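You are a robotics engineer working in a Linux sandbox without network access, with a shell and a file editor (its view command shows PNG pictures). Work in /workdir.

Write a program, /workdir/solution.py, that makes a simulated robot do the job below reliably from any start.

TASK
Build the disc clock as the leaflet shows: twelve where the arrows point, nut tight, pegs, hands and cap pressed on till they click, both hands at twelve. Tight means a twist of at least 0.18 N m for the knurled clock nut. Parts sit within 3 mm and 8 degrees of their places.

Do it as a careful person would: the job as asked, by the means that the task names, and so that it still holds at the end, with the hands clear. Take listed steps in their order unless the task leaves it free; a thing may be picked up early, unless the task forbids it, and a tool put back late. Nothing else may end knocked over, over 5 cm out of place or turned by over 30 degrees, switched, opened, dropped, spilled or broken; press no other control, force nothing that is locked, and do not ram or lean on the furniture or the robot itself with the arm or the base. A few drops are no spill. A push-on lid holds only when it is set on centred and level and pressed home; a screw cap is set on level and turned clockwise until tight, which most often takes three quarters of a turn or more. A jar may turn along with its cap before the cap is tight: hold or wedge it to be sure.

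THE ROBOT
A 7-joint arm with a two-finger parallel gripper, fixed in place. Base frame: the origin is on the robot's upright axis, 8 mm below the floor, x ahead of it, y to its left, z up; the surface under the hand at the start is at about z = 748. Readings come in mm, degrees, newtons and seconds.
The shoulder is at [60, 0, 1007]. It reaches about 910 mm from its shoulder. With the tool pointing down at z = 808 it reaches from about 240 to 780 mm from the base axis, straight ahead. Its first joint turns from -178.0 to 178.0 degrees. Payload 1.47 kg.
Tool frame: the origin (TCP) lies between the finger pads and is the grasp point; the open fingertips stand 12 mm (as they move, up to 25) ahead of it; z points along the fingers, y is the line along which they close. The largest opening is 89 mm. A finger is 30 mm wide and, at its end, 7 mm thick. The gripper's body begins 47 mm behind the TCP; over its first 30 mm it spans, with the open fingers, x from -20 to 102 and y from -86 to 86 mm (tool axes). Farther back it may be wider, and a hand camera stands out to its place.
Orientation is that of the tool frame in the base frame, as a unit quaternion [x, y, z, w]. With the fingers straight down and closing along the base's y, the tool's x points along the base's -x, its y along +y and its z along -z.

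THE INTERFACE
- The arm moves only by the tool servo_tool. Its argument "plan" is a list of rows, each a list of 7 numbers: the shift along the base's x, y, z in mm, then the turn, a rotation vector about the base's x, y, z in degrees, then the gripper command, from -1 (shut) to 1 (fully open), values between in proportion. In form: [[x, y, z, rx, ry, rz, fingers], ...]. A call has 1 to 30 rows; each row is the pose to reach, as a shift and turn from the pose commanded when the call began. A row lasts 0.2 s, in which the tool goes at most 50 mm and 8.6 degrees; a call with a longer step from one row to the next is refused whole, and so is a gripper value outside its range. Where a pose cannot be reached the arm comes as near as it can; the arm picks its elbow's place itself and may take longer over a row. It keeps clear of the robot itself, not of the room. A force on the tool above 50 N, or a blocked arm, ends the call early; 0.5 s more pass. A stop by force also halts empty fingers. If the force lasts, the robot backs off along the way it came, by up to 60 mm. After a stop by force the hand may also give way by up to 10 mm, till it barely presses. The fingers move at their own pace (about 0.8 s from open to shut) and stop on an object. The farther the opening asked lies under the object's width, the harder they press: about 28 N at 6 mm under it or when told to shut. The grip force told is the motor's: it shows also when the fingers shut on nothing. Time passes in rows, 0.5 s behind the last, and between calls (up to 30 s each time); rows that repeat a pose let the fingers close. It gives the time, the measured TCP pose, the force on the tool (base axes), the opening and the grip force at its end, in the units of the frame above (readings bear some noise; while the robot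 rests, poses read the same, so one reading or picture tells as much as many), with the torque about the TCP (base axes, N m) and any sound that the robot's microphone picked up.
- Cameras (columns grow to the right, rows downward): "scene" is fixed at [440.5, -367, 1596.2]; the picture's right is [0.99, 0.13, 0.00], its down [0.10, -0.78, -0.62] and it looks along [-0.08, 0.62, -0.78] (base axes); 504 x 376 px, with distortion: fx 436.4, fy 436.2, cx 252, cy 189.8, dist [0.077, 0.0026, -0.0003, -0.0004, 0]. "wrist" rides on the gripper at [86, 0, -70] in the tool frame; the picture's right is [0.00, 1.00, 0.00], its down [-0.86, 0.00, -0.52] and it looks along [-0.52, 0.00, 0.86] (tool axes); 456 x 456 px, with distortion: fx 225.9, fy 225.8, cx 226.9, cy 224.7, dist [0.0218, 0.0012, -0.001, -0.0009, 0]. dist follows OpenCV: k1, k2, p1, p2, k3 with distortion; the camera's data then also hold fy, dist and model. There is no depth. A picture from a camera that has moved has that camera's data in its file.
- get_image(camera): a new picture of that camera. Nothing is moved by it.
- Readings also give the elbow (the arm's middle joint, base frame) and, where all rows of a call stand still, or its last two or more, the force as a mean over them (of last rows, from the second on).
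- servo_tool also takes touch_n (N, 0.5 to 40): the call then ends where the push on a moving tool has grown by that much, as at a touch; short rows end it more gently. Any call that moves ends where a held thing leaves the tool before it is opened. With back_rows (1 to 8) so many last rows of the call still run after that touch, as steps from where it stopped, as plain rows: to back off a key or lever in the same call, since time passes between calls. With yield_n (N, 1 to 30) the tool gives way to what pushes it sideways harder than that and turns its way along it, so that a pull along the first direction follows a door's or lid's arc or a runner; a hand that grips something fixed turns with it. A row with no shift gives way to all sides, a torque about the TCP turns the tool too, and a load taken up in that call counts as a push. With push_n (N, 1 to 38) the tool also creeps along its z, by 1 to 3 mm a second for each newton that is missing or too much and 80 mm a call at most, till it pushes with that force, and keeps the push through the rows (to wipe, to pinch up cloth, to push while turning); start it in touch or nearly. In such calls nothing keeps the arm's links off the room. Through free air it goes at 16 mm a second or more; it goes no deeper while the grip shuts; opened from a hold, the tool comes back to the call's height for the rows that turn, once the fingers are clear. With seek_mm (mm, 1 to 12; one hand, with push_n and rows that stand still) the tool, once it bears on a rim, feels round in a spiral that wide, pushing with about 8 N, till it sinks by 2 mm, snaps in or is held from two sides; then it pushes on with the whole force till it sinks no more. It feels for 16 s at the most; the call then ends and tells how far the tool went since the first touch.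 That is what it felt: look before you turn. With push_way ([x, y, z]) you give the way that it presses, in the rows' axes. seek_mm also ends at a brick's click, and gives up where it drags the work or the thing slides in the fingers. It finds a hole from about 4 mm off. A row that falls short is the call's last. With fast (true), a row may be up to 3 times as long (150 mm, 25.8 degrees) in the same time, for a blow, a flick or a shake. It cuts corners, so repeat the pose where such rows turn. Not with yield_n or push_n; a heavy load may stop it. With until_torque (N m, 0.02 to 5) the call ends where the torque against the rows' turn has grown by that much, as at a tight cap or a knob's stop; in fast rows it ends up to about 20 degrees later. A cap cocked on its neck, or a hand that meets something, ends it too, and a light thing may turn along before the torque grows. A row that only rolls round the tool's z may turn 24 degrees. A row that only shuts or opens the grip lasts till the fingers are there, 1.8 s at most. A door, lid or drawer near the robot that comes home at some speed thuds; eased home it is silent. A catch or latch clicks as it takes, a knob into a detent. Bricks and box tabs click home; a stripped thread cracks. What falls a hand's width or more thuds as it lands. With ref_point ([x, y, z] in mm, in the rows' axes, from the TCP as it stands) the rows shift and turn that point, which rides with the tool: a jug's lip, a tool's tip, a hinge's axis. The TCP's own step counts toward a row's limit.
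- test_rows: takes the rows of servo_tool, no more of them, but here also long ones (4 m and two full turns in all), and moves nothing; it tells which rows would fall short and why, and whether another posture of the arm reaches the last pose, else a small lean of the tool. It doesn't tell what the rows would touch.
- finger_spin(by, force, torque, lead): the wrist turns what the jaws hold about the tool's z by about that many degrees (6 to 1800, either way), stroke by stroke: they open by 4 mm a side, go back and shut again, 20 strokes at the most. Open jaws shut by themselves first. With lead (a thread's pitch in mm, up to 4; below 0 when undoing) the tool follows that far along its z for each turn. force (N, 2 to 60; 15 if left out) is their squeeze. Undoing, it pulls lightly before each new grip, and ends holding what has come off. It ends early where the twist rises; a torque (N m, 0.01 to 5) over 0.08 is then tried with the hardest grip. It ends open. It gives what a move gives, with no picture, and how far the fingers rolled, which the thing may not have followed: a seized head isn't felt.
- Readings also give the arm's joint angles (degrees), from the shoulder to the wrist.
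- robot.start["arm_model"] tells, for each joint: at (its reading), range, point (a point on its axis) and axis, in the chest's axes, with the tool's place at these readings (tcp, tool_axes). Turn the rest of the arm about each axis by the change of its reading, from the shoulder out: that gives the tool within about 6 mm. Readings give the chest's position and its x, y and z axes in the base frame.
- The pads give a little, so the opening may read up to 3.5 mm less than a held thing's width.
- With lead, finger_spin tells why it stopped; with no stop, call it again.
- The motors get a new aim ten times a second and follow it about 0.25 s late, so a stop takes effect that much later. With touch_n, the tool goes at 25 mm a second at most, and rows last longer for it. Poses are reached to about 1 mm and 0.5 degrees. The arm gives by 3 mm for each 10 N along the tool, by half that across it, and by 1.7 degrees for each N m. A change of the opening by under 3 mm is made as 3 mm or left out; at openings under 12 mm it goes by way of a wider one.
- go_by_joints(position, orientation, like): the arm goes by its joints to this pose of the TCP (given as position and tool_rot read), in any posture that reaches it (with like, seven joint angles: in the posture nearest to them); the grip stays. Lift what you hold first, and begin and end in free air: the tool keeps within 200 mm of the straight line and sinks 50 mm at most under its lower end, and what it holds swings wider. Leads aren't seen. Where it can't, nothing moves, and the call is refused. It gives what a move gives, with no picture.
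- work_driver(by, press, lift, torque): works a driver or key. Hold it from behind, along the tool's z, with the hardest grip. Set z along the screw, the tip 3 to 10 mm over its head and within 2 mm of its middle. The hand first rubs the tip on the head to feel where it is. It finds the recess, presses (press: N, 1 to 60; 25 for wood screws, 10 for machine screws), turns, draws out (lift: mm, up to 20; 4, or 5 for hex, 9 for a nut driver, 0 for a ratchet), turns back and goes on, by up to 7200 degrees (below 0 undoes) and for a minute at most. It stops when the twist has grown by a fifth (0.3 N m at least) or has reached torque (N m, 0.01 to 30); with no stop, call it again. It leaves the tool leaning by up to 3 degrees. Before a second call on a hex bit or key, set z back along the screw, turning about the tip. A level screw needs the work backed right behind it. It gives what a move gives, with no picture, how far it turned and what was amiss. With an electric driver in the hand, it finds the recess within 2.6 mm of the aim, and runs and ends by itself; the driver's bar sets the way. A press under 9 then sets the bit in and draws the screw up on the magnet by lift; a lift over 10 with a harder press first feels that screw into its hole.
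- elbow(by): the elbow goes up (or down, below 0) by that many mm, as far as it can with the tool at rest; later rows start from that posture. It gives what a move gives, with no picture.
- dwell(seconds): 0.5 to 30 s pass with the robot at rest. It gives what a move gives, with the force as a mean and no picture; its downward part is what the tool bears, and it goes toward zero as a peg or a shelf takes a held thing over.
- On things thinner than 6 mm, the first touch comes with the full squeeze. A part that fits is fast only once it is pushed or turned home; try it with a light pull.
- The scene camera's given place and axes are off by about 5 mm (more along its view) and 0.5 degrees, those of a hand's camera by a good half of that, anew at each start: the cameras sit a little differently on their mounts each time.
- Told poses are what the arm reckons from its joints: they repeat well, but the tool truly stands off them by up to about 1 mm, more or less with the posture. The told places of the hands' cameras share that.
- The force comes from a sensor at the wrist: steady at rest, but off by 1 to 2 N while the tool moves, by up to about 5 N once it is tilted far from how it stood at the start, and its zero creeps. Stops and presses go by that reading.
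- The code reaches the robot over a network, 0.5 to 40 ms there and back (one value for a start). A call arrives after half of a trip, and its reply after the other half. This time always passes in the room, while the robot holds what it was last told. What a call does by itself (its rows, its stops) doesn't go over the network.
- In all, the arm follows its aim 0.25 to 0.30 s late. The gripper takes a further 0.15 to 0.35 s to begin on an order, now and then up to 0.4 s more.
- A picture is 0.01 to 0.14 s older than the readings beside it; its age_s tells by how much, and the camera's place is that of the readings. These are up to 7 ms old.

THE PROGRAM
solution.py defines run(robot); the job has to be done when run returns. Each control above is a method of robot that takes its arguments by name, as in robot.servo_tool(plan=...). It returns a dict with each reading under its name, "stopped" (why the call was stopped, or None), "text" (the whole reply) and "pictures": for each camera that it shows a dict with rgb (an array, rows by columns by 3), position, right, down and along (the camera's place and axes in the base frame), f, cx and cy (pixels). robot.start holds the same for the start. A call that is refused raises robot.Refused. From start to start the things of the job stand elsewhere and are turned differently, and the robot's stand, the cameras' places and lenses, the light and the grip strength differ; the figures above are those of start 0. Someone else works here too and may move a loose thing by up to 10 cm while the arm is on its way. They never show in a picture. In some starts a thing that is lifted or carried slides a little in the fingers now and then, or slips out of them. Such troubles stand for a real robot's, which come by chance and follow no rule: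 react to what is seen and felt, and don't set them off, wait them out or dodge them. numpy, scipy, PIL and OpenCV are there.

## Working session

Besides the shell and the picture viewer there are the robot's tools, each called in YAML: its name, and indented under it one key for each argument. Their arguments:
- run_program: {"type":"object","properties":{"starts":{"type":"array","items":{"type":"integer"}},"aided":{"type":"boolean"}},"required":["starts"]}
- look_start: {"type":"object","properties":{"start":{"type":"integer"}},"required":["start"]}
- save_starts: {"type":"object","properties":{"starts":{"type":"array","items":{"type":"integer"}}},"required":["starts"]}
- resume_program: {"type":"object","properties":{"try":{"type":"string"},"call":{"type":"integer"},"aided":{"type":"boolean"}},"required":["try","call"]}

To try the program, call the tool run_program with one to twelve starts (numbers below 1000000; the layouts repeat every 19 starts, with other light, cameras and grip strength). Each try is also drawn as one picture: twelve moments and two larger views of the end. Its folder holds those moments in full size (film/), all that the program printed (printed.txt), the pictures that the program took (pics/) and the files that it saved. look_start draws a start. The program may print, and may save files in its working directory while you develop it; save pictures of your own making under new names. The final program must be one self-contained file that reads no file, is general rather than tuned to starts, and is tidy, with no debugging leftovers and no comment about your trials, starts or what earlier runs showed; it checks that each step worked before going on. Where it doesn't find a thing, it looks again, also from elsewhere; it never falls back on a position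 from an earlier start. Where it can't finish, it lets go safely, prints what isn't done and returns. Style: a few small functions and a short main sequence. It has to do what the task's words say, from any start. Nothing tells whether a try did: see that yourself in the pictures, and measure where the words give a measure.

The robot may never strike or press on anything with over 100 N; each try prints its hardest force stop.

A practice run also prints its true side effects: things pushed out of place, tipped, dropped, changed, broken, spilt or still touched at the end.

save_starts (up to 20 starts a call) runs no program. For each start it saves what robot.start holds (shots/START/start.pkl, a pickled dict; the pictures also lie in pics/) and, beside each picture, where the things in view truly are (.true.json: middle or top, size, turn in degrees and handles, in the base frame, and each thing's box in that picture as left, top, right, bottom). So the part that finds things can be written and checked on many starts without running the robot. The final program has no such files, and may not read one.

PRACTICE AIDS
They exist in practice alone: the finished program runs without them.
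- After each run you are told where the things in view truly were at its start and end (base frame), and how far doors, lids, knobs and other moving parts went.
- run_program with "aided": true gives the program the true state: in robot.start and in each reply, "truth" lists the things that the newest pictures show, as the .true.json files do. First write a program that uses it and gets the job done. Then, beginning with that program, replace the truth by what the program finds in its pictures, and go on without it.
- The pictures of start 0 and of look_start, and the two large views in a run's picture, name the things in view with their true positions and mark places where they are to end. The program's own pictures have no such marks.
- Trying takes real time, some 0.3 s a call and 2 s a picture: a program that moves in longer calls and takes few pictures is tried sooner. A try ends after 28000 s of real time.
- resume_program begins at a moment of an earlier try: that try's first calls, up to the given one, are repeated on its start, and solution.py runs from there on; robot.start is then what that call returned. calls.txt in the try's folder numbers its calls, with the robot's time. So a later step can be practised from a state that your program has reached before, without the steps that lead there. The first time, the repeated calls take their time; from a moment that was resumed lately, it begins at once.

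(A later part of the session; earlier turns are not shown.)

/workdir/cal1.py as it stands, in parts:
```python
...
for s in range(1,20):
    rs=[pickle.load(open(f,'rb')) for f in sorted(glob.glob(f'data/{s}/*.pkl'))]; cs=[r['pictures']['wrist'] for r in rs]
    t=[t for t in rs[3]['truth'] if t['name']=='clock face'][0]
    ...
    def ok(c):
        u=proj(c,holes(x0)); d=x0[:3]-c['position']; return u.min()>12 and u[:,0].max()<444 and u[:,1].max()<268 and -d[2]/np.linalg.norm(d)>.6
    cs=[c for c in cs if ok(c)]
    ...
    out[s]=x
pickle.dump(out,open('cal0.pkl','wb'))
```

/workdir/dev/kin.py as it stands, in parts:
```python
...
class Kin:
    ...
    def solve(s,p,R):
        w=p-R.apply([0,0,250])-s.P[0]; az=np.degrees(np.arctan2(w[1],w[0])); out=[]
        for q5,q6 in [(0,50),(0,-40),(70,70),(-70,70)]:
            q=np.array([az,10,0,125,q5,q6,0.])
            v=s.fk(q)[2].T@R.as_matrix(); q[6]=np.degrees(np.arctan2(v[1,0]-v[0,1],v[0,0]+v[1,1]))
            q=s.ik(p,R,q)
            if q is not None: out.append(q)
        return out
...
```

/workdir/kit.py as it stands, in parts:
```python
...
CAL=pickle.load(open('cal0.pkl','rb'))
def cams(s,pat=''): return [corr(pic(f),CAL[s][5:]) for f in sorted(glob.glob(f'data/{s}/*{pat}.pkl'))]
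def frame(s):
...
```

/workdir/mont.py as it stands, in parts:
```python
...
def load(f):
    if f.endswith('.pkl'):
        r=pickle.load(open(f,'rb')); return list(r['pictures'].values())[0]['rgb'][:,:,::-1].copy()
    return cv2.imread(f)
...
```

View /workdir/v/a.png

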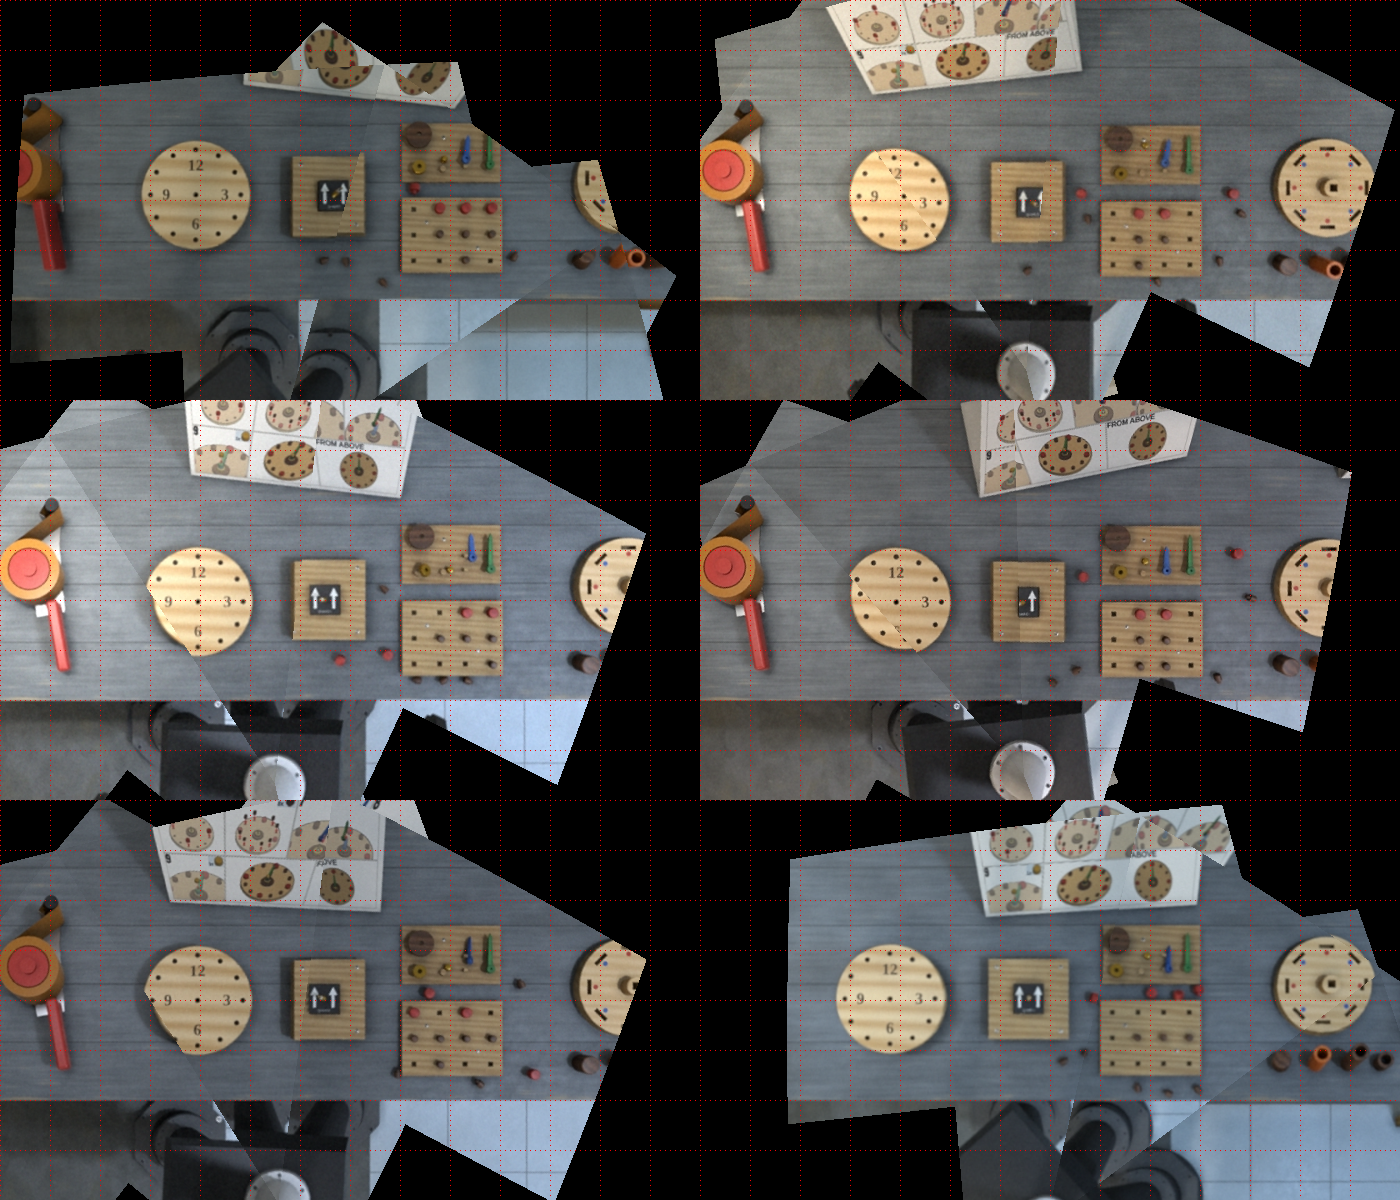

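```bash
cd /workdir; mkdir -p src
cat > src/10_geometry.py <<'E'
"""Builds the disc clock: face, centre disc, nut, red pegs, brown pegs, hour hand, minute hand, cap.

Lengths are in mm and angles in degrees. A pose is a 4 x 4 matrix. A part's frame has its origin at
the foot of its axis, z up that axis and, for the face and the hands, x toward twelve.
"""
from dataclasses import dataclass
from itertools import product

import cv2
import numpy as np
from numpy.linalg import inv, norm
from scipy import ndimage
from scipy.spatial.transform import Rotation

UP = np.array([0.0, 0.0, 1.0])


class Trouble(Exception):
    """A step did not work out."""


# ---------------------------------------------------------------- geometry

def pose(at=(0, 0, 0), turn=(0, 0, 0)):
    result = np.eye(4)
    result[:3, :3] = cv2.Rodrigues(np.radians(np.array(turn, float)))[0]
    result[:3, 3] = at
    return result


def shifted(x=0, y=0, z=0):
    return pose((x, y, z))


def turned(x=0, y=0, z=0):
    return pose(turn=(x, y, z))


def placed(frame, at):
    """The frame's orientation at another position."""
    result = frame.copy()
    result[:3, 3] = at
    return result


def apply(frame, points):
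    return np.asarray(points, float) @ frame[:3, :3].T + frame[:3, 3]


def step_between(start, end):
    """Shift and rotation vector, in base axes, that lead from one pose to another."""
    turn = Rotation.from_matrix(end[:3, :3] @ start[:3, :3].T).as_rotvec(degrees=True)
    return np.r_[end[:3, 3] - start[:3, 3], turn]


def bearing(vector):
    return np.degrees(np.arctan2(vector[1], vector[0]))


def tilt_of(frame):
    return np.degrees(np.arccos(np.clip(frame[2, 2], -1, 1)))


def wrapped(angle):
    return (angle + 180) % 360 - 180


def lattice(xs, ys, zs):
    return np.stack(np.meshgrid(xs, ys, zs), -1).reshape(-1, 3).astype(float)


def circle(radius, z, count=24):
    angles = np.linspace(0, 2 * np.pi, count, endpoint=False)
    return np.c_[radius * np.cos(angles), radius * np.sin(angles), np.full(count, z)]


def lathe(*rings):
    return np.vstack([circle(radius, z) for radius, z in rings])


def block(length, width, height):
    return lattice([-length / 2, length / 2], [-width / 2, width / 2], [0, height])


def blade(stations, heights):
    """A shape that is mirrored about y = 0, from (x, half width) pairs."""
    return np.vstack([lattice(x, [-half, half], heights) for x, half in stations])


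E
cat > src/20_kit.py <<'E'
# ---------------------------------------------------------------- the kit

@dataclass(eq=False)
class Shape:
    name: str
    colour: str
    pieces: list            # convex pieces, each given by its corners
    radius: float = 0       # of the round side that the fingers hold
    band: tuple = (0, 0)    # from where to where that side reaches along the axis
    length: float = 0       # of a hand, from its axis to its point

    def __post_init__(self):
        self.corners = np.vstack(self.pieces)
        self.height = self.corners[:, 2].max()
        self.middle = np.array([0.33 * self.length, 0, 0.45 * sum(self.band)])


@dataclass(eq=False)
class Part:
    shape: Shape
    pose: np.ndarray

    @property
    def middle(self):
        return apply(self.pose, self.shape.middle)


STEM, HUB = lathe((3.4, 0), (4, 0.8), (4, 6)), lathe((8, 0), (8, 7))
RED_PEG = Shape("red peg", "red", [STEM, lathe((10, 6), (10, 16.5), (8.8, 18))], 10, (6, 17))
BROWN_PEG = Shape("brown peg", "brown", [STEM, lathe((7, 6), (7, 16.5), (5.8, 18))], 7, (6, 17))
DISC = Shape("centre disc", "brown", [lathe((25, 0), (25, 6))], 25, (0, 6))
NUT = Shape("nut", "brass", [lathe((13, 0), (13, 8))], 13, (0, 8))
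CAP = Shape("cap", "brass", [lathe((6.5, 0), (6.5, 7.5), (5.8, 9.2), (4.2, 10))], 6.5, (0, 9))
HOUR_HAND = Shape("hour hand", "blue", [HUB, blade([(0, 6.2), (39, 4.2), (48, 0)], [0, 4])], 8, (0, 7), 48)
MINUTE_HAND = Shape("minute hand", "green", [HUB, blade([(0, 4.7), (63, 3.2), (72, 0)], [0, 4])], 8, (0, 7), 72)
SMALL_PARTS = [DISC, NUT, RED_PEG, BROWN_PEG, HOUR_HAND, MINUTE_HAND, CAP]

FACE = Shape("face", "wood", [np.vstack([circle(100, 0, 90), circle(100, 15, 90)])], 100, (0, 15))
HOLES = circle(83, FACE.height, 12)
DIAL = Shape("face", "dark", [circle(4.7, 0) + hole for hole in HOLES])
RAILS = Shape("face's rest", "wood", [block(130, 130, 25)])

JIG = Shape("jig", "wood", [block(150, 150, 30)])
MOVEMENT = Shape("movement", "dark", [block(55, 55, 38), lathe((4, 38), (4, 81))])
ARROWS = Shape("arrows", "light", [blade(outline, 38) + [0, side, 0] for side in (-17.2, 17.2) for outline in
                                   ([(-16.5, 2.8), (9, 2.8)], [(6.5, 7.8), (22.5, 0)])])
PEG_BOARD = Shape("peg board", "wood", [block(146, 196, 12)])
TRAY = Shape("tray", "wood", [block(115, 195, 6)])


E
cat > src/30_vision.py <<'E'
# ---------------------------------------------------------------- seeing

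@dataclass
class Camera:
    mount: np.ndarray       # the true camera frame within the told one
    wood: np.ndarray        # the chroma that the kit's wood has in this light


class View:
    """A wrist picture, with where it was taken from."""

    def __init__(self, camera, picture, fingers=()):
        self.camera, self.lens = camera, picture
        self.rgb = cv2.GaussianBlur(picture["rgb"].astype(np.float32), (0, 0), 0.7)
        self.told = pose(picture["position"])
        self.told[:3, :3] = np.transpose([picture["right"], picture["down"], picture["along"]])
        self.chroma = -np.diff(np.log(self.rgb + 4))
        self.maps = {}
        self.open = np.pad(np.ones(np.subtract(self.rgb.shape[:2], 6), np.float32), 3)
        for finger in fingers:
            outline = cv2.convexHull(self.pixels(finger).astype(np.int32))
            cv2.fillConvexPoly(self.open, outline, 0)

    @property
    def frame(self):
        return self.told @ self.camera.mount

    def pixels(self, points):
        lens, local = self.lens, apply(inv(self.frame), points)
        x, y = np.moveaxis(local[..., :2] / np.maximum(local[..., 2:], 10), -1, 0)
        k1, k2, p1, p2, k3 = lens["dist"]
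        r = np.minimum(x * x + y * y, 4)
        gain = 1 + r * (k1 + r * (k2 + r * k3))
        return np.stack([lens["f"] * (x * gain + 2 * p1 * x * y + p2 * (r + 2 * x * x)) + lens["cx"],
                         lens["fy"] * (y * gain + 2 * p2 * x * y + p1 * (r + 2 * y * y)) + lens["cy"]], -1)

    def likeness(self, colour):
        """A map from -1 to 1 that is positive where the picture has that colour."""
        if colour not in self.maps:
            self.maps[colour] = np.clip(self.measure(colour), -1, 1).astype(np.float32)
        return self.maps[colour]

    def measure(self, colour):
        if colour in ("dark", "light"):
            kind = cv2.MORPH_BLACKHAT if colour == "dark" else cv2.MORPH_TOPHAT
            return cv2.morphologyEx(np.log(self.rgb[..., 1] + 4), kind, np.ones((23, 23))) / 0.2 - 2
        red, yellow = np.moveaxis(self.chroma - self.camera.wood, -1, 0)
        ruddy = red - 0.6 * yellow      # zero for wood and for grey things, lit or shaded
        if colour == "brown":
            other = ndimage.binary_opening((ruddy > 0.42) | (yellow < -0.5), iterations=2)
            return np.where(ndimage.binary_dilation(other, iterations=4), -1, (ruddy - 0.085) / 0.07)
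        return {"red": (ruddy - 0.38) / 0.2,
                "green": np.minimum(-ruddy - 0.2, -red - 0.25) / 0.15,
                "blue": (-yellow - 0.48) / 0.12,
                "brass": (yellow - 0.3) / 0.15,
                "wood": np.minimum(yellow + 0.15, 0.2 - abs(ruddy)) / 0.1}[colour]

    def shows(self, colour, points):
        """The likeness at these points in space; 0 where they are out of sight."""
        return sample(self.likeness(colour) * self.open, self.pixels(points))


def sample(image, pixels):
    grid = pixels.astype(np.float32)
    if grid.ndim == 2:
        return cv2.remap(image, grid[None], None, cv2.INTER_LINEAR)[0]
    return cv2.remap(image, grid, None, cv2.INTER_LINEAR)


def level_grid(centre, half, pitch):
    steps = np.arange(-half, half + pitch / 2, pitch)
    return lattice(steps, steps, 0).reshape(len(steps), -1, 3) + centre


def outline(shape, where, view):
    """Points in space on the shape's silhouette, and its outward normals in the picture."""
    hulls = []
    for piece in shape.pieces:
        corners = apply(where, piece)
        pixels = view.pixels(corners)
        order = cv2.convexHull(pixels.astype(np.float32), returnPoints=False)[:, 0]
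        order = np.r_[order, order[0]]
        edges = np.diff(pixels[order], axis=0)
        lengths = norm(edges, axis=1) + 1e-9
        normals = edges[:, ::-1] * [1, -1] / lengths[:, None]
        run = np.r_[0, np.cumsum(lengths)]
        marks = np.arange(0, run[-1], max(2, run[-1] / 150))
        points = np.transpose([np.interp(marks, run, axis) for axis in corners[order].T])
        hulls.append((points, normals[np.searchsorted(run, marks, "right") - 1],
                      normals, (normals * pixels[order[:-1]]).sum(1)))
    points, normals = (np.vstack([hull[k] for hull in hulls]) for k in (0, 1))
    just_outside = view.pixels(points) + normals
    keep = sample(view.open, just_outside) > 0.99
    for _, _, sides, offsets in hulls:
        keep &= (just_outside @ sides.T - offsets).max(1) > 0
    return points[keep], normals[keep]


def edge_offsets(view, colour, pixels, normals, reach):
    """How far along each normal the colour ends, in pixels, and how clearly it does."""
    steps = np.arange(-reach - 2, reach + 2.1, 0.5)
    profile = sample(view.likeness(colour), pixels[:, None] + steps[:, None] * normals[:, None])
    total = np.cumsum(profile, 1)
    clarity = np.clip(np.minimum(total.max(1), total.max(1) - total[:, -1]) / 2, 0, 1)
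    rough = steps[total.argmax(1)] + 0.25
    across = rough[:, None] + np.arange(-2.25, 2.3, 0.5)
    colours = sample(view.rgb, pixels[:, None] + across[..., None] * normals[:, None])
    contrast = colours[:, :1] - colours[:, -1:]
    cover = ((colours - colours[:, -1:]) * contrast).sum(2) / ((contrast ** 2).sum(2) + 1e-6)
    return rough + np.clip(np.clip(cover, 0, 1).sum(1) / 2 - 2.5, -1, 1), clarity


def edge_equations(shape, where, view, reach, visible):
    """Silhouette points, how fast each crosses its edge as it moves, its offset and its clarity."""
    points, normals = outline(shape, where, view)
    if visible:
        keep = visible(points, view.frame[:3, 3])
        points, normals = points[keep], normals[keep]
    if not len(points):
        return points, points, np.zeros(0), np.zeros(0)
    pixels = view.pixels(points[:, None] + np.vstack([np.zeros(3), 0.1 * np.eye(3)]))
    slopes = ((pixels[:, 1:] - pixels[:, :1]) * normals[:, None]).sum(2) / 0.1
    return (points, slopes) + edge_offsets(view, shape.colour, pixels[:, 0], normals, reach)


def motion_rows(frame, points, slopes):
    """How the edges move with a small shift and turn along the frame's axes."""
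    slopes = slopes @ frame[:3, :3]
    return np.c_[slopes, np.radians(np.cross(apply(inv(frame), points), slopes))]


def fit(shape, where, views, loose, reaches=(6, 4, 3, 2, 2), axes=np.eye(4), visible=None, calibrate=False):
    """Moves a shape till its silhouette lies on the pictures' edges; gives the pose and the share that does.

    loose tells how far the first guess may be off along and about the axes. With calibrate, the camera's
    seat on its mount is solved for as well.
    """
    stiffness = 1 / np.maximum(np.r_[loose, np.multiply(calibrate, [4, 4, 4, 0.5, 0.5, 0.5])], 1e-4) ** 2
    moved, match = np.zeros(12), 0
    for reach in reaches:
        pivot = placed(axes, apply(where, shape.middle))
        found = [edge_equations(shape, where, view, reach, visible) for view in views]
        rows = np.vstack([np.c_[motion_rows(pivot, *edges[:2]), -motion_rows(view.frame, *edges[:2])]
                          for view, edges in zip(views, found)])
        offsets, clarity = (np.concatenate([edges[k] for edges in found]) for k in (2, 3))
        if len(offsets) < 8:
            return where, 0
        change = np.zeros(12)
        for scale in (reach, reach / 2, reach / 4):
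            weighted = rows.T * clarity / (1 + ((offsets - rows @ change) / scale) ** 2)
            change = np.linalg.solve(weighted @ rows + np.diag(stiffness), weighted @ offsets - stiffness * moved)
        moved += change
        where = pivot @ pose(change[:3], change[3:6]) @ inv(pivot) @ where
        if calibrate:
            views[0].camera.mount = views[0].camera.mount @ pose(change[6:9], change[9:])
        match = np.mean(clarity * np.exp(-(offsets - rows @ change) ** 2))
    return where, match


def patches(mask, grid):
    """The connected patches of a mask over a level grid, each as its points."""
    labels, _ = ndimage.label(mask)
    return [grid[window][labels[window] == k + 1] for k, window in enumerate(ndimage.find_objects(labels))]


def wooden_things(views, centre):
    """Middle, sides (the shorter first) and the shorter side's bearing of every large wooden patch."""
    grid = level_grid(centre, 800, 2)
    for view in views:
        wood = ndimage.binary_opening(view.shows("wood", grid) > 0, iterations=2)
        for patch in patches(wood, grid):
            middle, sides, angle = cv2.minAreaRect(patch[:, :2].astype(np.float32))
            if min(sides) > 80:
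                yield np.r_[middle, centre[2]], np.sort(sides), angle + 90 * (sides[0] > sides[1]), view


def best_fit(shape, guesses, views, loose, reaches):
    fits = [fit(shape, guess, views, loose, reaches) for guess in guesses]
    return max(fits, key=lambda result: result[1], default=(None, 0))


def toward_twelve(face, views):
    """Turns the face's frame so that x points at the widest of its four numerals."""
    def ink(frame, patch):
        return np.mean([np.maximum(view.shows("dark", apply(frame, patch)), 0) for view in views])

    frames = [face @ turned(z=angle) for angle in range(0, 360, 30)]
    numeral = lattice(range(46, 66), range(-10, 11), FACE.height)
    first = max(range(3), key=lambda k: sum(ink(frame, numeral) for frame in frames[k::3]))
    return max(frames[first::3], key=lambda frame: ink(frame, lattice(range(42, 70), range(-15, 16), FACE.height)))


E
cat > t_common.py <<'E'
import glob,pickle,time,sys
for f in sorted(glob.glob('src/*.py')): exec(compile(open(f).read(),f,'exec'))
np.set_printoptions(suppress=True,linewidth=200,precision=2)
CAL=pickle.load(open('cal0.pkl','rb'))
def replies(s,pat=''): return [pickle.load(open(f,'rb')) for f in sorted(glob.glob(f'data/{s}/*{pat}.pkl'))]
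TC=np.eye(4); TC[:3,:3]=np.array([[0,1,0],[-.8559,0,-.5171],[-.5171,0,.8559]]).T; TC[:3,3]=[86,-.6,-70.1]
def mkview(cam,p,w=89):
    v=View(cam,p); T=v.told@inv(TC); tip=np.sqrt(55**2-(w/2-9)**2)-30
    return View(cam,p,[apply(T,np.vstack([lattice([-16,16],[s*w/2,s*(w/2+7)],tip),lattice([-16,16],[s*w/2,s*(w/2+45)],-45)])) for s in (-1,1)]+[apply(T,lattice([-20,24],[-60,60],[-47,-70]))])
def views(cam,s,pat=''): return [mkview(cam,r['pictures']['wrist']) for r in replies(s,pat)]
def kitframe(s): x=CAL[s]; return pose(x[:3]-[0,0,40],(0,0,x[3]))
def truth(s):
    T={}
    for r in replies(s):
        for t in r['truth']: T[(t['name'],tuple(t['centre']))]=t
    return list(T.values())
def draw(view,items,centre=None,half=40,sc=3,colour=None):
    im=view.lens['rgb'][:,:,::-1] if colour is None else np.dstack([(view.likeness(colour)*127+128).astype('u1')]*3)
    im=cv2.resize(im,None,fx=sc,fy=sc,interpolation=cv2.INTER_CUBIC)
    for sh,T in items:
        for u in view.pixels(outline(sh,T,view)[0]): cv2.circle(im,tuple(int(round(a)) for a in (u+.5)*sc-.5),0 if sc<3 else 1,(255,255,0),-1)
    if centre is None: return im
    u=np.clip(view.pixels(centre),0,455)*sc; return cv2.getRectSubPix(im,(int(2*half*sc),)*2,(int(u[0]),int(u[1])))
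def sheet(ims,cols,f='v/a.png'):
    ims=ims+[0*ims[0]]*(-len(ims)%cols); cv2.imwrite(f,np.vstack([np.hstack(ims[i:i+cols]) for i in range(0,len(ims),cols)]))
E
cat > t_survey.py <<'E'
exec(open('t_common.py').read())
out={}
for s in map(int,sys.argv[1:]):
    t=time.time(); cam=Camera(np.eye(4),np.array([.13,.25])); V=views(cam,s,'survey'); K=inv(kitframe(s))
    W=list(wooden_things(V,np.array([400,50,760.])))
    c=[best_fit(DIAL,[pose(m,(0,0,a)) for a in (0,10,20)],[v],[20,20,30,0,0,10],(8,6,4,3,2)) for m,sd,a,v in W if abs(sd-205).max()<30]
    face,m0=max(c,key=lambda r:r[1])
    F=views(cam,s,'face')
    face,m1=fit(DIAL,face,F+V,[20,20,30,0,0,10],(12,10,8,5,3,2,2),calibrate=True); face=toward_twelve(face,F)
    cam.wood=np.median([np.median(sample(v.chroma,v.pixels(apply(face,lattice(range(-60,61,3),range(-60,61,3),15)))),0) for v in F],0)
    z=face[2,3]-25; V=views(cam,s,'survey')
    W=list(wooden_things(V,np.array([400,50,z+12])))
    Z=views(cam,s,'zone')+views(cam,s,'tray'); J=views(cam,s,'jig')
    o=f'{s} {m0:.2f} {m1:.2f} {(K@face)[:3,3]} {bearing((K@face)[:,0]):.1f} mount {step_between(np.eye(4),cam.mount)-CAL[s][5:]}\n  '; res={}
    for sh in (JIG,PEG_BOARD,TRAY):
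        size=np.ptp(sh.corners,axis=0)[:2]
        T,m=best_fit(sh,[pose([*m[:2],z],(0,0,a)) for m,sd,a,v in W if abs(sd-size).max()<28],V,[20,20,0,0,0,10],(8,5,3,2))
        if T is None: o+=f' NO {sh.name}'; continue
        T,m2=fit(sh,T,Z+J,[5,5,2,0,0,3])
        if sh is JIG: T,m2=best_fit(ARROWS,[T@turned(z=a) for a in (0,90,180,270)],J,[3,3,3,0,0,2],(5,3,2,2))
        o+=f' {sh.name} {m:.2f} {m2:.2f} {(K@T)[:3,3]} {bearing((K@T)[:,0]):.1f}'; res[sh.name]=T
    print(o,round(time.time()-t,1)); out[s]=(cam.mount,cam.wood,face,res)
    pickle.dump(out[s],open(f'data/sv{s}.pk','wb'))
E
export OMP_NUM_THREADS=1 OPENBLAS_NUM_THREADS=1; python3 t_survey.py $(seq 1 9) > v/o1.txt 2>&1 & python3 t_survey.py $(seq 10 19) > v/o2.txt 2>&1; wait; cat v/o1.txt v/o2.txt
```

```text
1 0.88 0.92 [-0.01  0.02 25.11] 90.0 mount [ 0.12  0.19 -0.23  0.02 -0.02 -0.02]
   jig 0.93 0.81 [254.86   0.52   0.76] 89.9 peg board 0.89 0.82 [499.43 -74.67  -0.19] 89.9 tray 0.79 0.77 [499.59  90.32   0.01] 89.9 0.8
2 0.92 0.94 [ 0.02  0.02 25.02] 90.0 mount [-0.07  0.21 -0.18  0.04  0.02 -0.  ]
   jig 0.87 0.83 [255.18   0.28   0.46] 90.1 peg board 0.78 0.80 [500.33 -75.03   0.  ] 89.9 tray 0.84 0.71 [500.58  90.32   0.5 ] 89.9 0.7
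3 0.88 0.91 [-0.03  0.03 24.98] 90.4 mount [-0.59  0.5  -0.1   0.13  0.22 -0.32]
   jig 0.77 0.78 [255.07   1.99   0.79] 90.3 peg board 0.86 0.80 [500.47 -72.12  -0.27] 90.2 tray 0.73 0.77 [499.53  92.99   0.25] 90.3 0.6
4 0.91 0.89 [ 0.05 -0.01 24.83] 90.0 mount [-0.03  0.08 -0.04  0.03 -0.01 -0.02]
   jig 0.88 0.68 [255.04   0.34   1.01] 90.0 peg board 0.86 0.78 [499.77 -75.13  -0.14] -90.0 tray 0.85 0.78 [500.1   90.06  -0.02] 90.0 0.7
5 0.89 0.93 [-0.02 -0.01 24.71] 90.1 mount [-0.16  0.09  0.08  0.05  0.07 -0.13]
   jig 0.76 0.81 [254.93   0.59   0.15] 90.1 peg board 0.80 0.77 [499.99 -74.32  -0.75] 90.0 tray 0.66 0.74 [499.84  90.79  -0.45] 90.1 0.6
6 0.89 0.92 [-0.03  0.04 25.22] 90.0 mount [-0.06  0.38 -0.26  0.06  0.03  0.  ]
   jig 0.90 0.82 [254.82  -0.49   0.63] 90.0 peg board 0.78 0.72 [500.01 -76.23  -0.07] 89.9 tray 0.78 0.70 [500.16  88.76   0.62] 89.9 0.7
7 0.86 0.84 [-0.06  0.01 25.13] 90.1 mount [-0.2   0.28 -0.28  0.05  0.09 -0.09]
   jig 0.83 0.77 [255.61   0.43   0.72] 90.0 peg board 0.83 0.73 [500.5  -74.41  -0.01] 90.1 tray 0.69 0.64 [500.17  90.59   0.37] 90.1 0.6
8 0.94 0.95 [-0.01  0.04 25.35] 89.9 mount [ 0.02  0.13 -0.36 -0.02 -0.02  0.12]
   jig 0.88 0.79 [255.28  -0.71   0.98] 89.8 peg board 0.82 0.79 [500.11 -76.64   0.25] 89.8 tray 0.79 0.76 [500.6   88.18   0.7 ] 89.8 0.6
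9 0.90 0.93 [ 0.01  0.01 24.97] 90.4 mount [-0.45  0.37 -0.13  0.09  0.17 -0.32]
   jig 0.82 0.78 [254.83   2.24   0.35] 90.4 peg board 0.77 0.80 [499.84 -71.11  -0.91] 90.3 tray 0.72 0.76 [498.85  93.84  -0.4 ] 90.4 0.7
10 0.89 0.85 [-0.01 -0.01 24.8 ] 90.0 mount [ 0.13 -0.05 -0.11 -0.01 -0.03 -0.01]
   jig 0.92 0.70 [254.71   0.71   0.64] 90.0 peg board 0.91 0.80 [499.46 -75.42  -0.15] 89.9 tray 0.88 0.80 [499.92  89.6   -0.13] 89.9 0.8
11 0.90 0.88 [ 0.03  0.04 25.22] 90.2 mount [-0.07  0.6  -0.29  0.11  0.04 -0.13]
   jig 0.96 0.79 [255.1    0.5    0.62] 90.2 peg board 0.87 0.74 [500.29 -73.81   0.05] 90.1 tray 0.79 0.76 [499.92  91.32   0.61] 90.1 0.7
12 0.94 0.94 [-0.01 -0.02 24.82] 90.0 mount [ 0.15  0.08  0.04  0.03 -0.03 -0.  ]
   jig 0.89 0.82 [255.26  -0.38  -0.41] 90.0 peg board 0.91 0.80 [500.19 -75.72  -0.78] -90.1 tray 0.80 0.70 [500.4   89.23  -0.65] -90.1 0.7
13 0.92 0.93 [ 0.02  0.02 25.07] 90.5 mount [-0.92  0.4  -0.15  0.09  0.33 -0.42]
   jig 0.74 0.81 [255.38   3.04   0.45] 90.5 peg board 0.79 0.85 [501.12 -69.9   -0.57] 90.5 tray 0.69 0.73 [499.8   95.29   0.31] 90.5 0.7
14 0.89 0.88 [-0.03 -0.04 24.34] 90.0 mount [ 0.15 -0.55  0.31 -0.07 -0.03 -0.06]
   jig 0.93 0.77 [254.84   0.78   0.46] 90.0 peg board 0.83 0.77 [499.81 -74.49  -0.76] 90.0 tray 0.76 0.70 [499.9   90.78  -0.53] 90.0 0.7
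15 0.88 0.91 [-0.01  0.03 24.95] 90.0 mount [-0.07  0.15 -0.11  0.03  0.01  0.01]
   jig 0.92 0.78 [254.98   0.18   0.62] 90.0 peg board 0.93 0.81 [499.65 -75.45  -0.27] 89.9 tray 0.83 0.81 [499.84  89.67   0.21] 89.9 0.7
16 0.89 0.92 [-0.01  0.01 24.87] 89.8 mount [ 0.29 -0.13 -0.13 -0.03 -0.11  0.18]
   jig 0.85 0.79 [255.09  -0.69   0.47] 89.8 peg board 0.85 0.81 [499.5  -77.05  -0.04] 89.7 tray 0.72 0.76 [500.29  87.89   0.11] 89.7 0.6
17 0.89 0.90 [ 0.01 -0.   25.  ] 90.0 mount [-0.04  0.3  -0.16  0.06  0.    0.03]
   jig 0.95 0.80 [254.91   0.27   0.85] 89.9 peg board 0.91 0.78 [499.69 -75.4   -0.31] -90.1 tray 0.87 0.76 [499.83  89.69   0.  ] -90.1 0.7
18 0.86 0.75 [ 0.05  0.04 25.17] 89.9 mount [ 0.07  0.17 -0.35  0.   -0.06  0.09]
   jig 0.90 0.72 [255.29   0.55   1.62] 89.9 peg board 0.82 0.72 [500.45 -76.16   0.11] 89.7 tray 0.80 0.64 [501.17  89.08   0.34] 89.8 0.7
19 0.90 0.92 [-0.01  0.03 25.14] 90.0 mount [ 0.01  0.34 -0.26  0.05  0.02 -0.05]
   jig 0.90 0.81 [255.11   0.62   0.93] 90.1 peg board 0.80 0.79 [500.08 -74.66   0.07] 89.9 tray 0.75 0.75 [500.02  90.57   0.47] 90.1 0.7
```

```bash
cd /workdir && ls && cat src/10_geometry.py src/20_kit.py
```

```text
cal0.pkl
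cal0.py
cal1.py
data
dev
kit.py
mont.py
pics
runs
shots
solution.py
src
start0
t_common.py
t_survey.py
tab.py
v
vt.py
"""Builds the disc clock: face, centre disc, nut, red pegs, brown pegs, hour hand, minute hand, cap.

Lengths are in mm and angles in degrees. A pose is a 4 x 4 matrix. A part's frame has its origin at
the foot of its axis, z up that axis and, for the face and the hands, x toward twelve.
"""
from dataclasses import dataclass
from itertools import product

import cv2
import numpy as np
from numpy.linalg import inv, norm
from scipy import ndimage
from scipy.spatial.transform import Rotation

UP = np.array([0.0, 0.0, 1.0])


class Trouble(Exception):
    """A step did not work out."""


# ---------------------------------------------------------------- geometry

def pose(at=(0, 0, 0), turn=(0, 0, 0)):
    result = np.eye(4)
    result[:3, :3] = cv2.Rodrigues(np.radians(np.array(turn, float)))[0]
    result[:3, 3] = at
    return result


def shifted(x=0, y=0, z=0):
    return pose((x, y, z))


def turned(x=0, y=0, z=0):
    return pose(turn=(x, y, z))


def placed(frame, at):
    """The frame's orientation at another position."""
    result = frame.copy()
    result[:3, 3] = at
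    return result


def apply(frame, points):
    return np.asarray(points, float) @ frame[:3, :3].T + frame[:3, 3]


def step_between(start, end):
    """Shift and rotation vector, in base axes, that lead from one pose to another."""
    turn = Rotation.from_matrix(end[:3, :3] @ start[:3, :3].T).as_rotvec(degrees=True)
    return np.r_[end[:3, 3] - start[:3, 3], turn]


def bearing(vector):
    return np.degrees(np.arctan2(vector[1], vector[0]))


def tilt_of(frame):
    return np.degrees(np.arccos(np.clip(frame[2, 2], -1, 1)))


def wrapped(angle):
    return (angle + 180) % 360 - 180


def lattice(xs, ys, zs):
    return np.stack(np.meshgrid(xs, ys, zs), -1).reshape(-1, 3).astype(float)


def circle(radius, z, count=24):
    angles = np.linspace(0, 2 * np.pi, count, endpoint=False)
    return np.c_[radius * np.cos(angles), radius * np.sin(angles), np.full(count, z)]


def lathe(*rings):
    return np.vstack([circle(radius, z) for radius, z in rings])


def block(length, width, height):
    return lattice([-length / 2, length / 2], [-width / 2, width / 2], [0, height])


def blade(stations, heights):
    """A shape that is mirrored about y = 0, from (x, half width) pairs."""
    return np.vstack([lattice(x, [-half, half], heights) for x, half in stations])


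# ---------------------------------------------------------------- the kit

@dataclass(eq=False)
class Shape:
    name: str
    colour: str
    pieces: list            # convex pieces, each given by its corners
    radius: float = 0       # of the round side that the fingers hold
    band: tuple = (0, 0)    # from where to where that side reaches along the axis
    length: float = 0       # of a hand, from its axis to its point

    def __post_init__(self):
        self.corners = np.vstack(self.pieces)
        self.height = self.corners[:, 2].max()
        self.middle = np.array([0.33 * self.length, 0, 0.45 * sum(self.band)])


@dataclass(eq=False)
class Part:
    shape: Shape
    pose: np.ndarray

    @property
    def middle(self):
        return apply(self.pose, self.shape.middle)


STEM, HUB = lathe((3.4, 0), (4, 0.8), (4, 6)), lathe((8, 0), (8, 7))
RED_PEG = Shape("red peg", "red", [STEM, lathe((10, 6), (10, 16.5), (8.8, 18))], 10, (6, 17))
BROWN_PEG = Shape("brown peg", "brown", [STEM, lathe((7, 6), (7, 16.5), (5.8, 18))], 7, (6, 17))
DISC = Shape("centre disc", "brown", [lathe((25, 0), (25, 6))], 25, (0, 6))
NUT = Shape("nut", "brass", [lathe((13, 0), (13, 8))], 13, (0, 8))
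CAP = Shape("cap", "brass", [lathe((6.5, 0), (6.5, 7.5), (5.8, 9.2), (4.2, 10))], 6.5, (0, 9))
HOUR_HAND = Shape("hour hand", "blue", [HUB, blade([(0, 6.2), (39, 4.2), (48, 0)], [0, 4])], 8, (0, 7), 48)
MINUTE_HAND = Shape("minute hand", "green", [HUB, blade([(0, 4.7), (63, 3.2), (72, 0)], [0, 4])], 8, (0, 7), 72)
SMALL_PARTS = [DISC, NUT, RED_PEG, BROWN_PEG, HOUR_HAND, MINUTE_HAND, CAP]

FACE = Shape("face", "wood", [np.vstack([circle(100, 0, 90), circle(100, 15, 90)])], 100, (0, 15))
HOLES = circle(83, FACE.height, 12)
DIAL = Shape("face", "dark", [circle(4.7, 0) + hole for hole in HOLES])
RAILS = Shape("face's rest", "wood", [block(130, 130, 25)])

JIG = Shape("jig", "wood", [block(150, 150, 30)])
MOVEMENT = Shape("movement", "dark", [block(55, 55, 38), lathe((4, 38), (4, 81))])
ARROWS = Shape("arrows", "light", [blade(outline, 38) + [0, side, 0] for side in (-17.2, 17.2) for outline in
                                   ([(-16.5, 2.8), (9, 2.8)], [(6.5, 7.8), (22.5, 0)])])
PEG_BOARD = Shape("peg board", "wood", [block(146, 196, 12)])
TRAY = Shape("tray", "wood", [block(115, 195, 6)])
```

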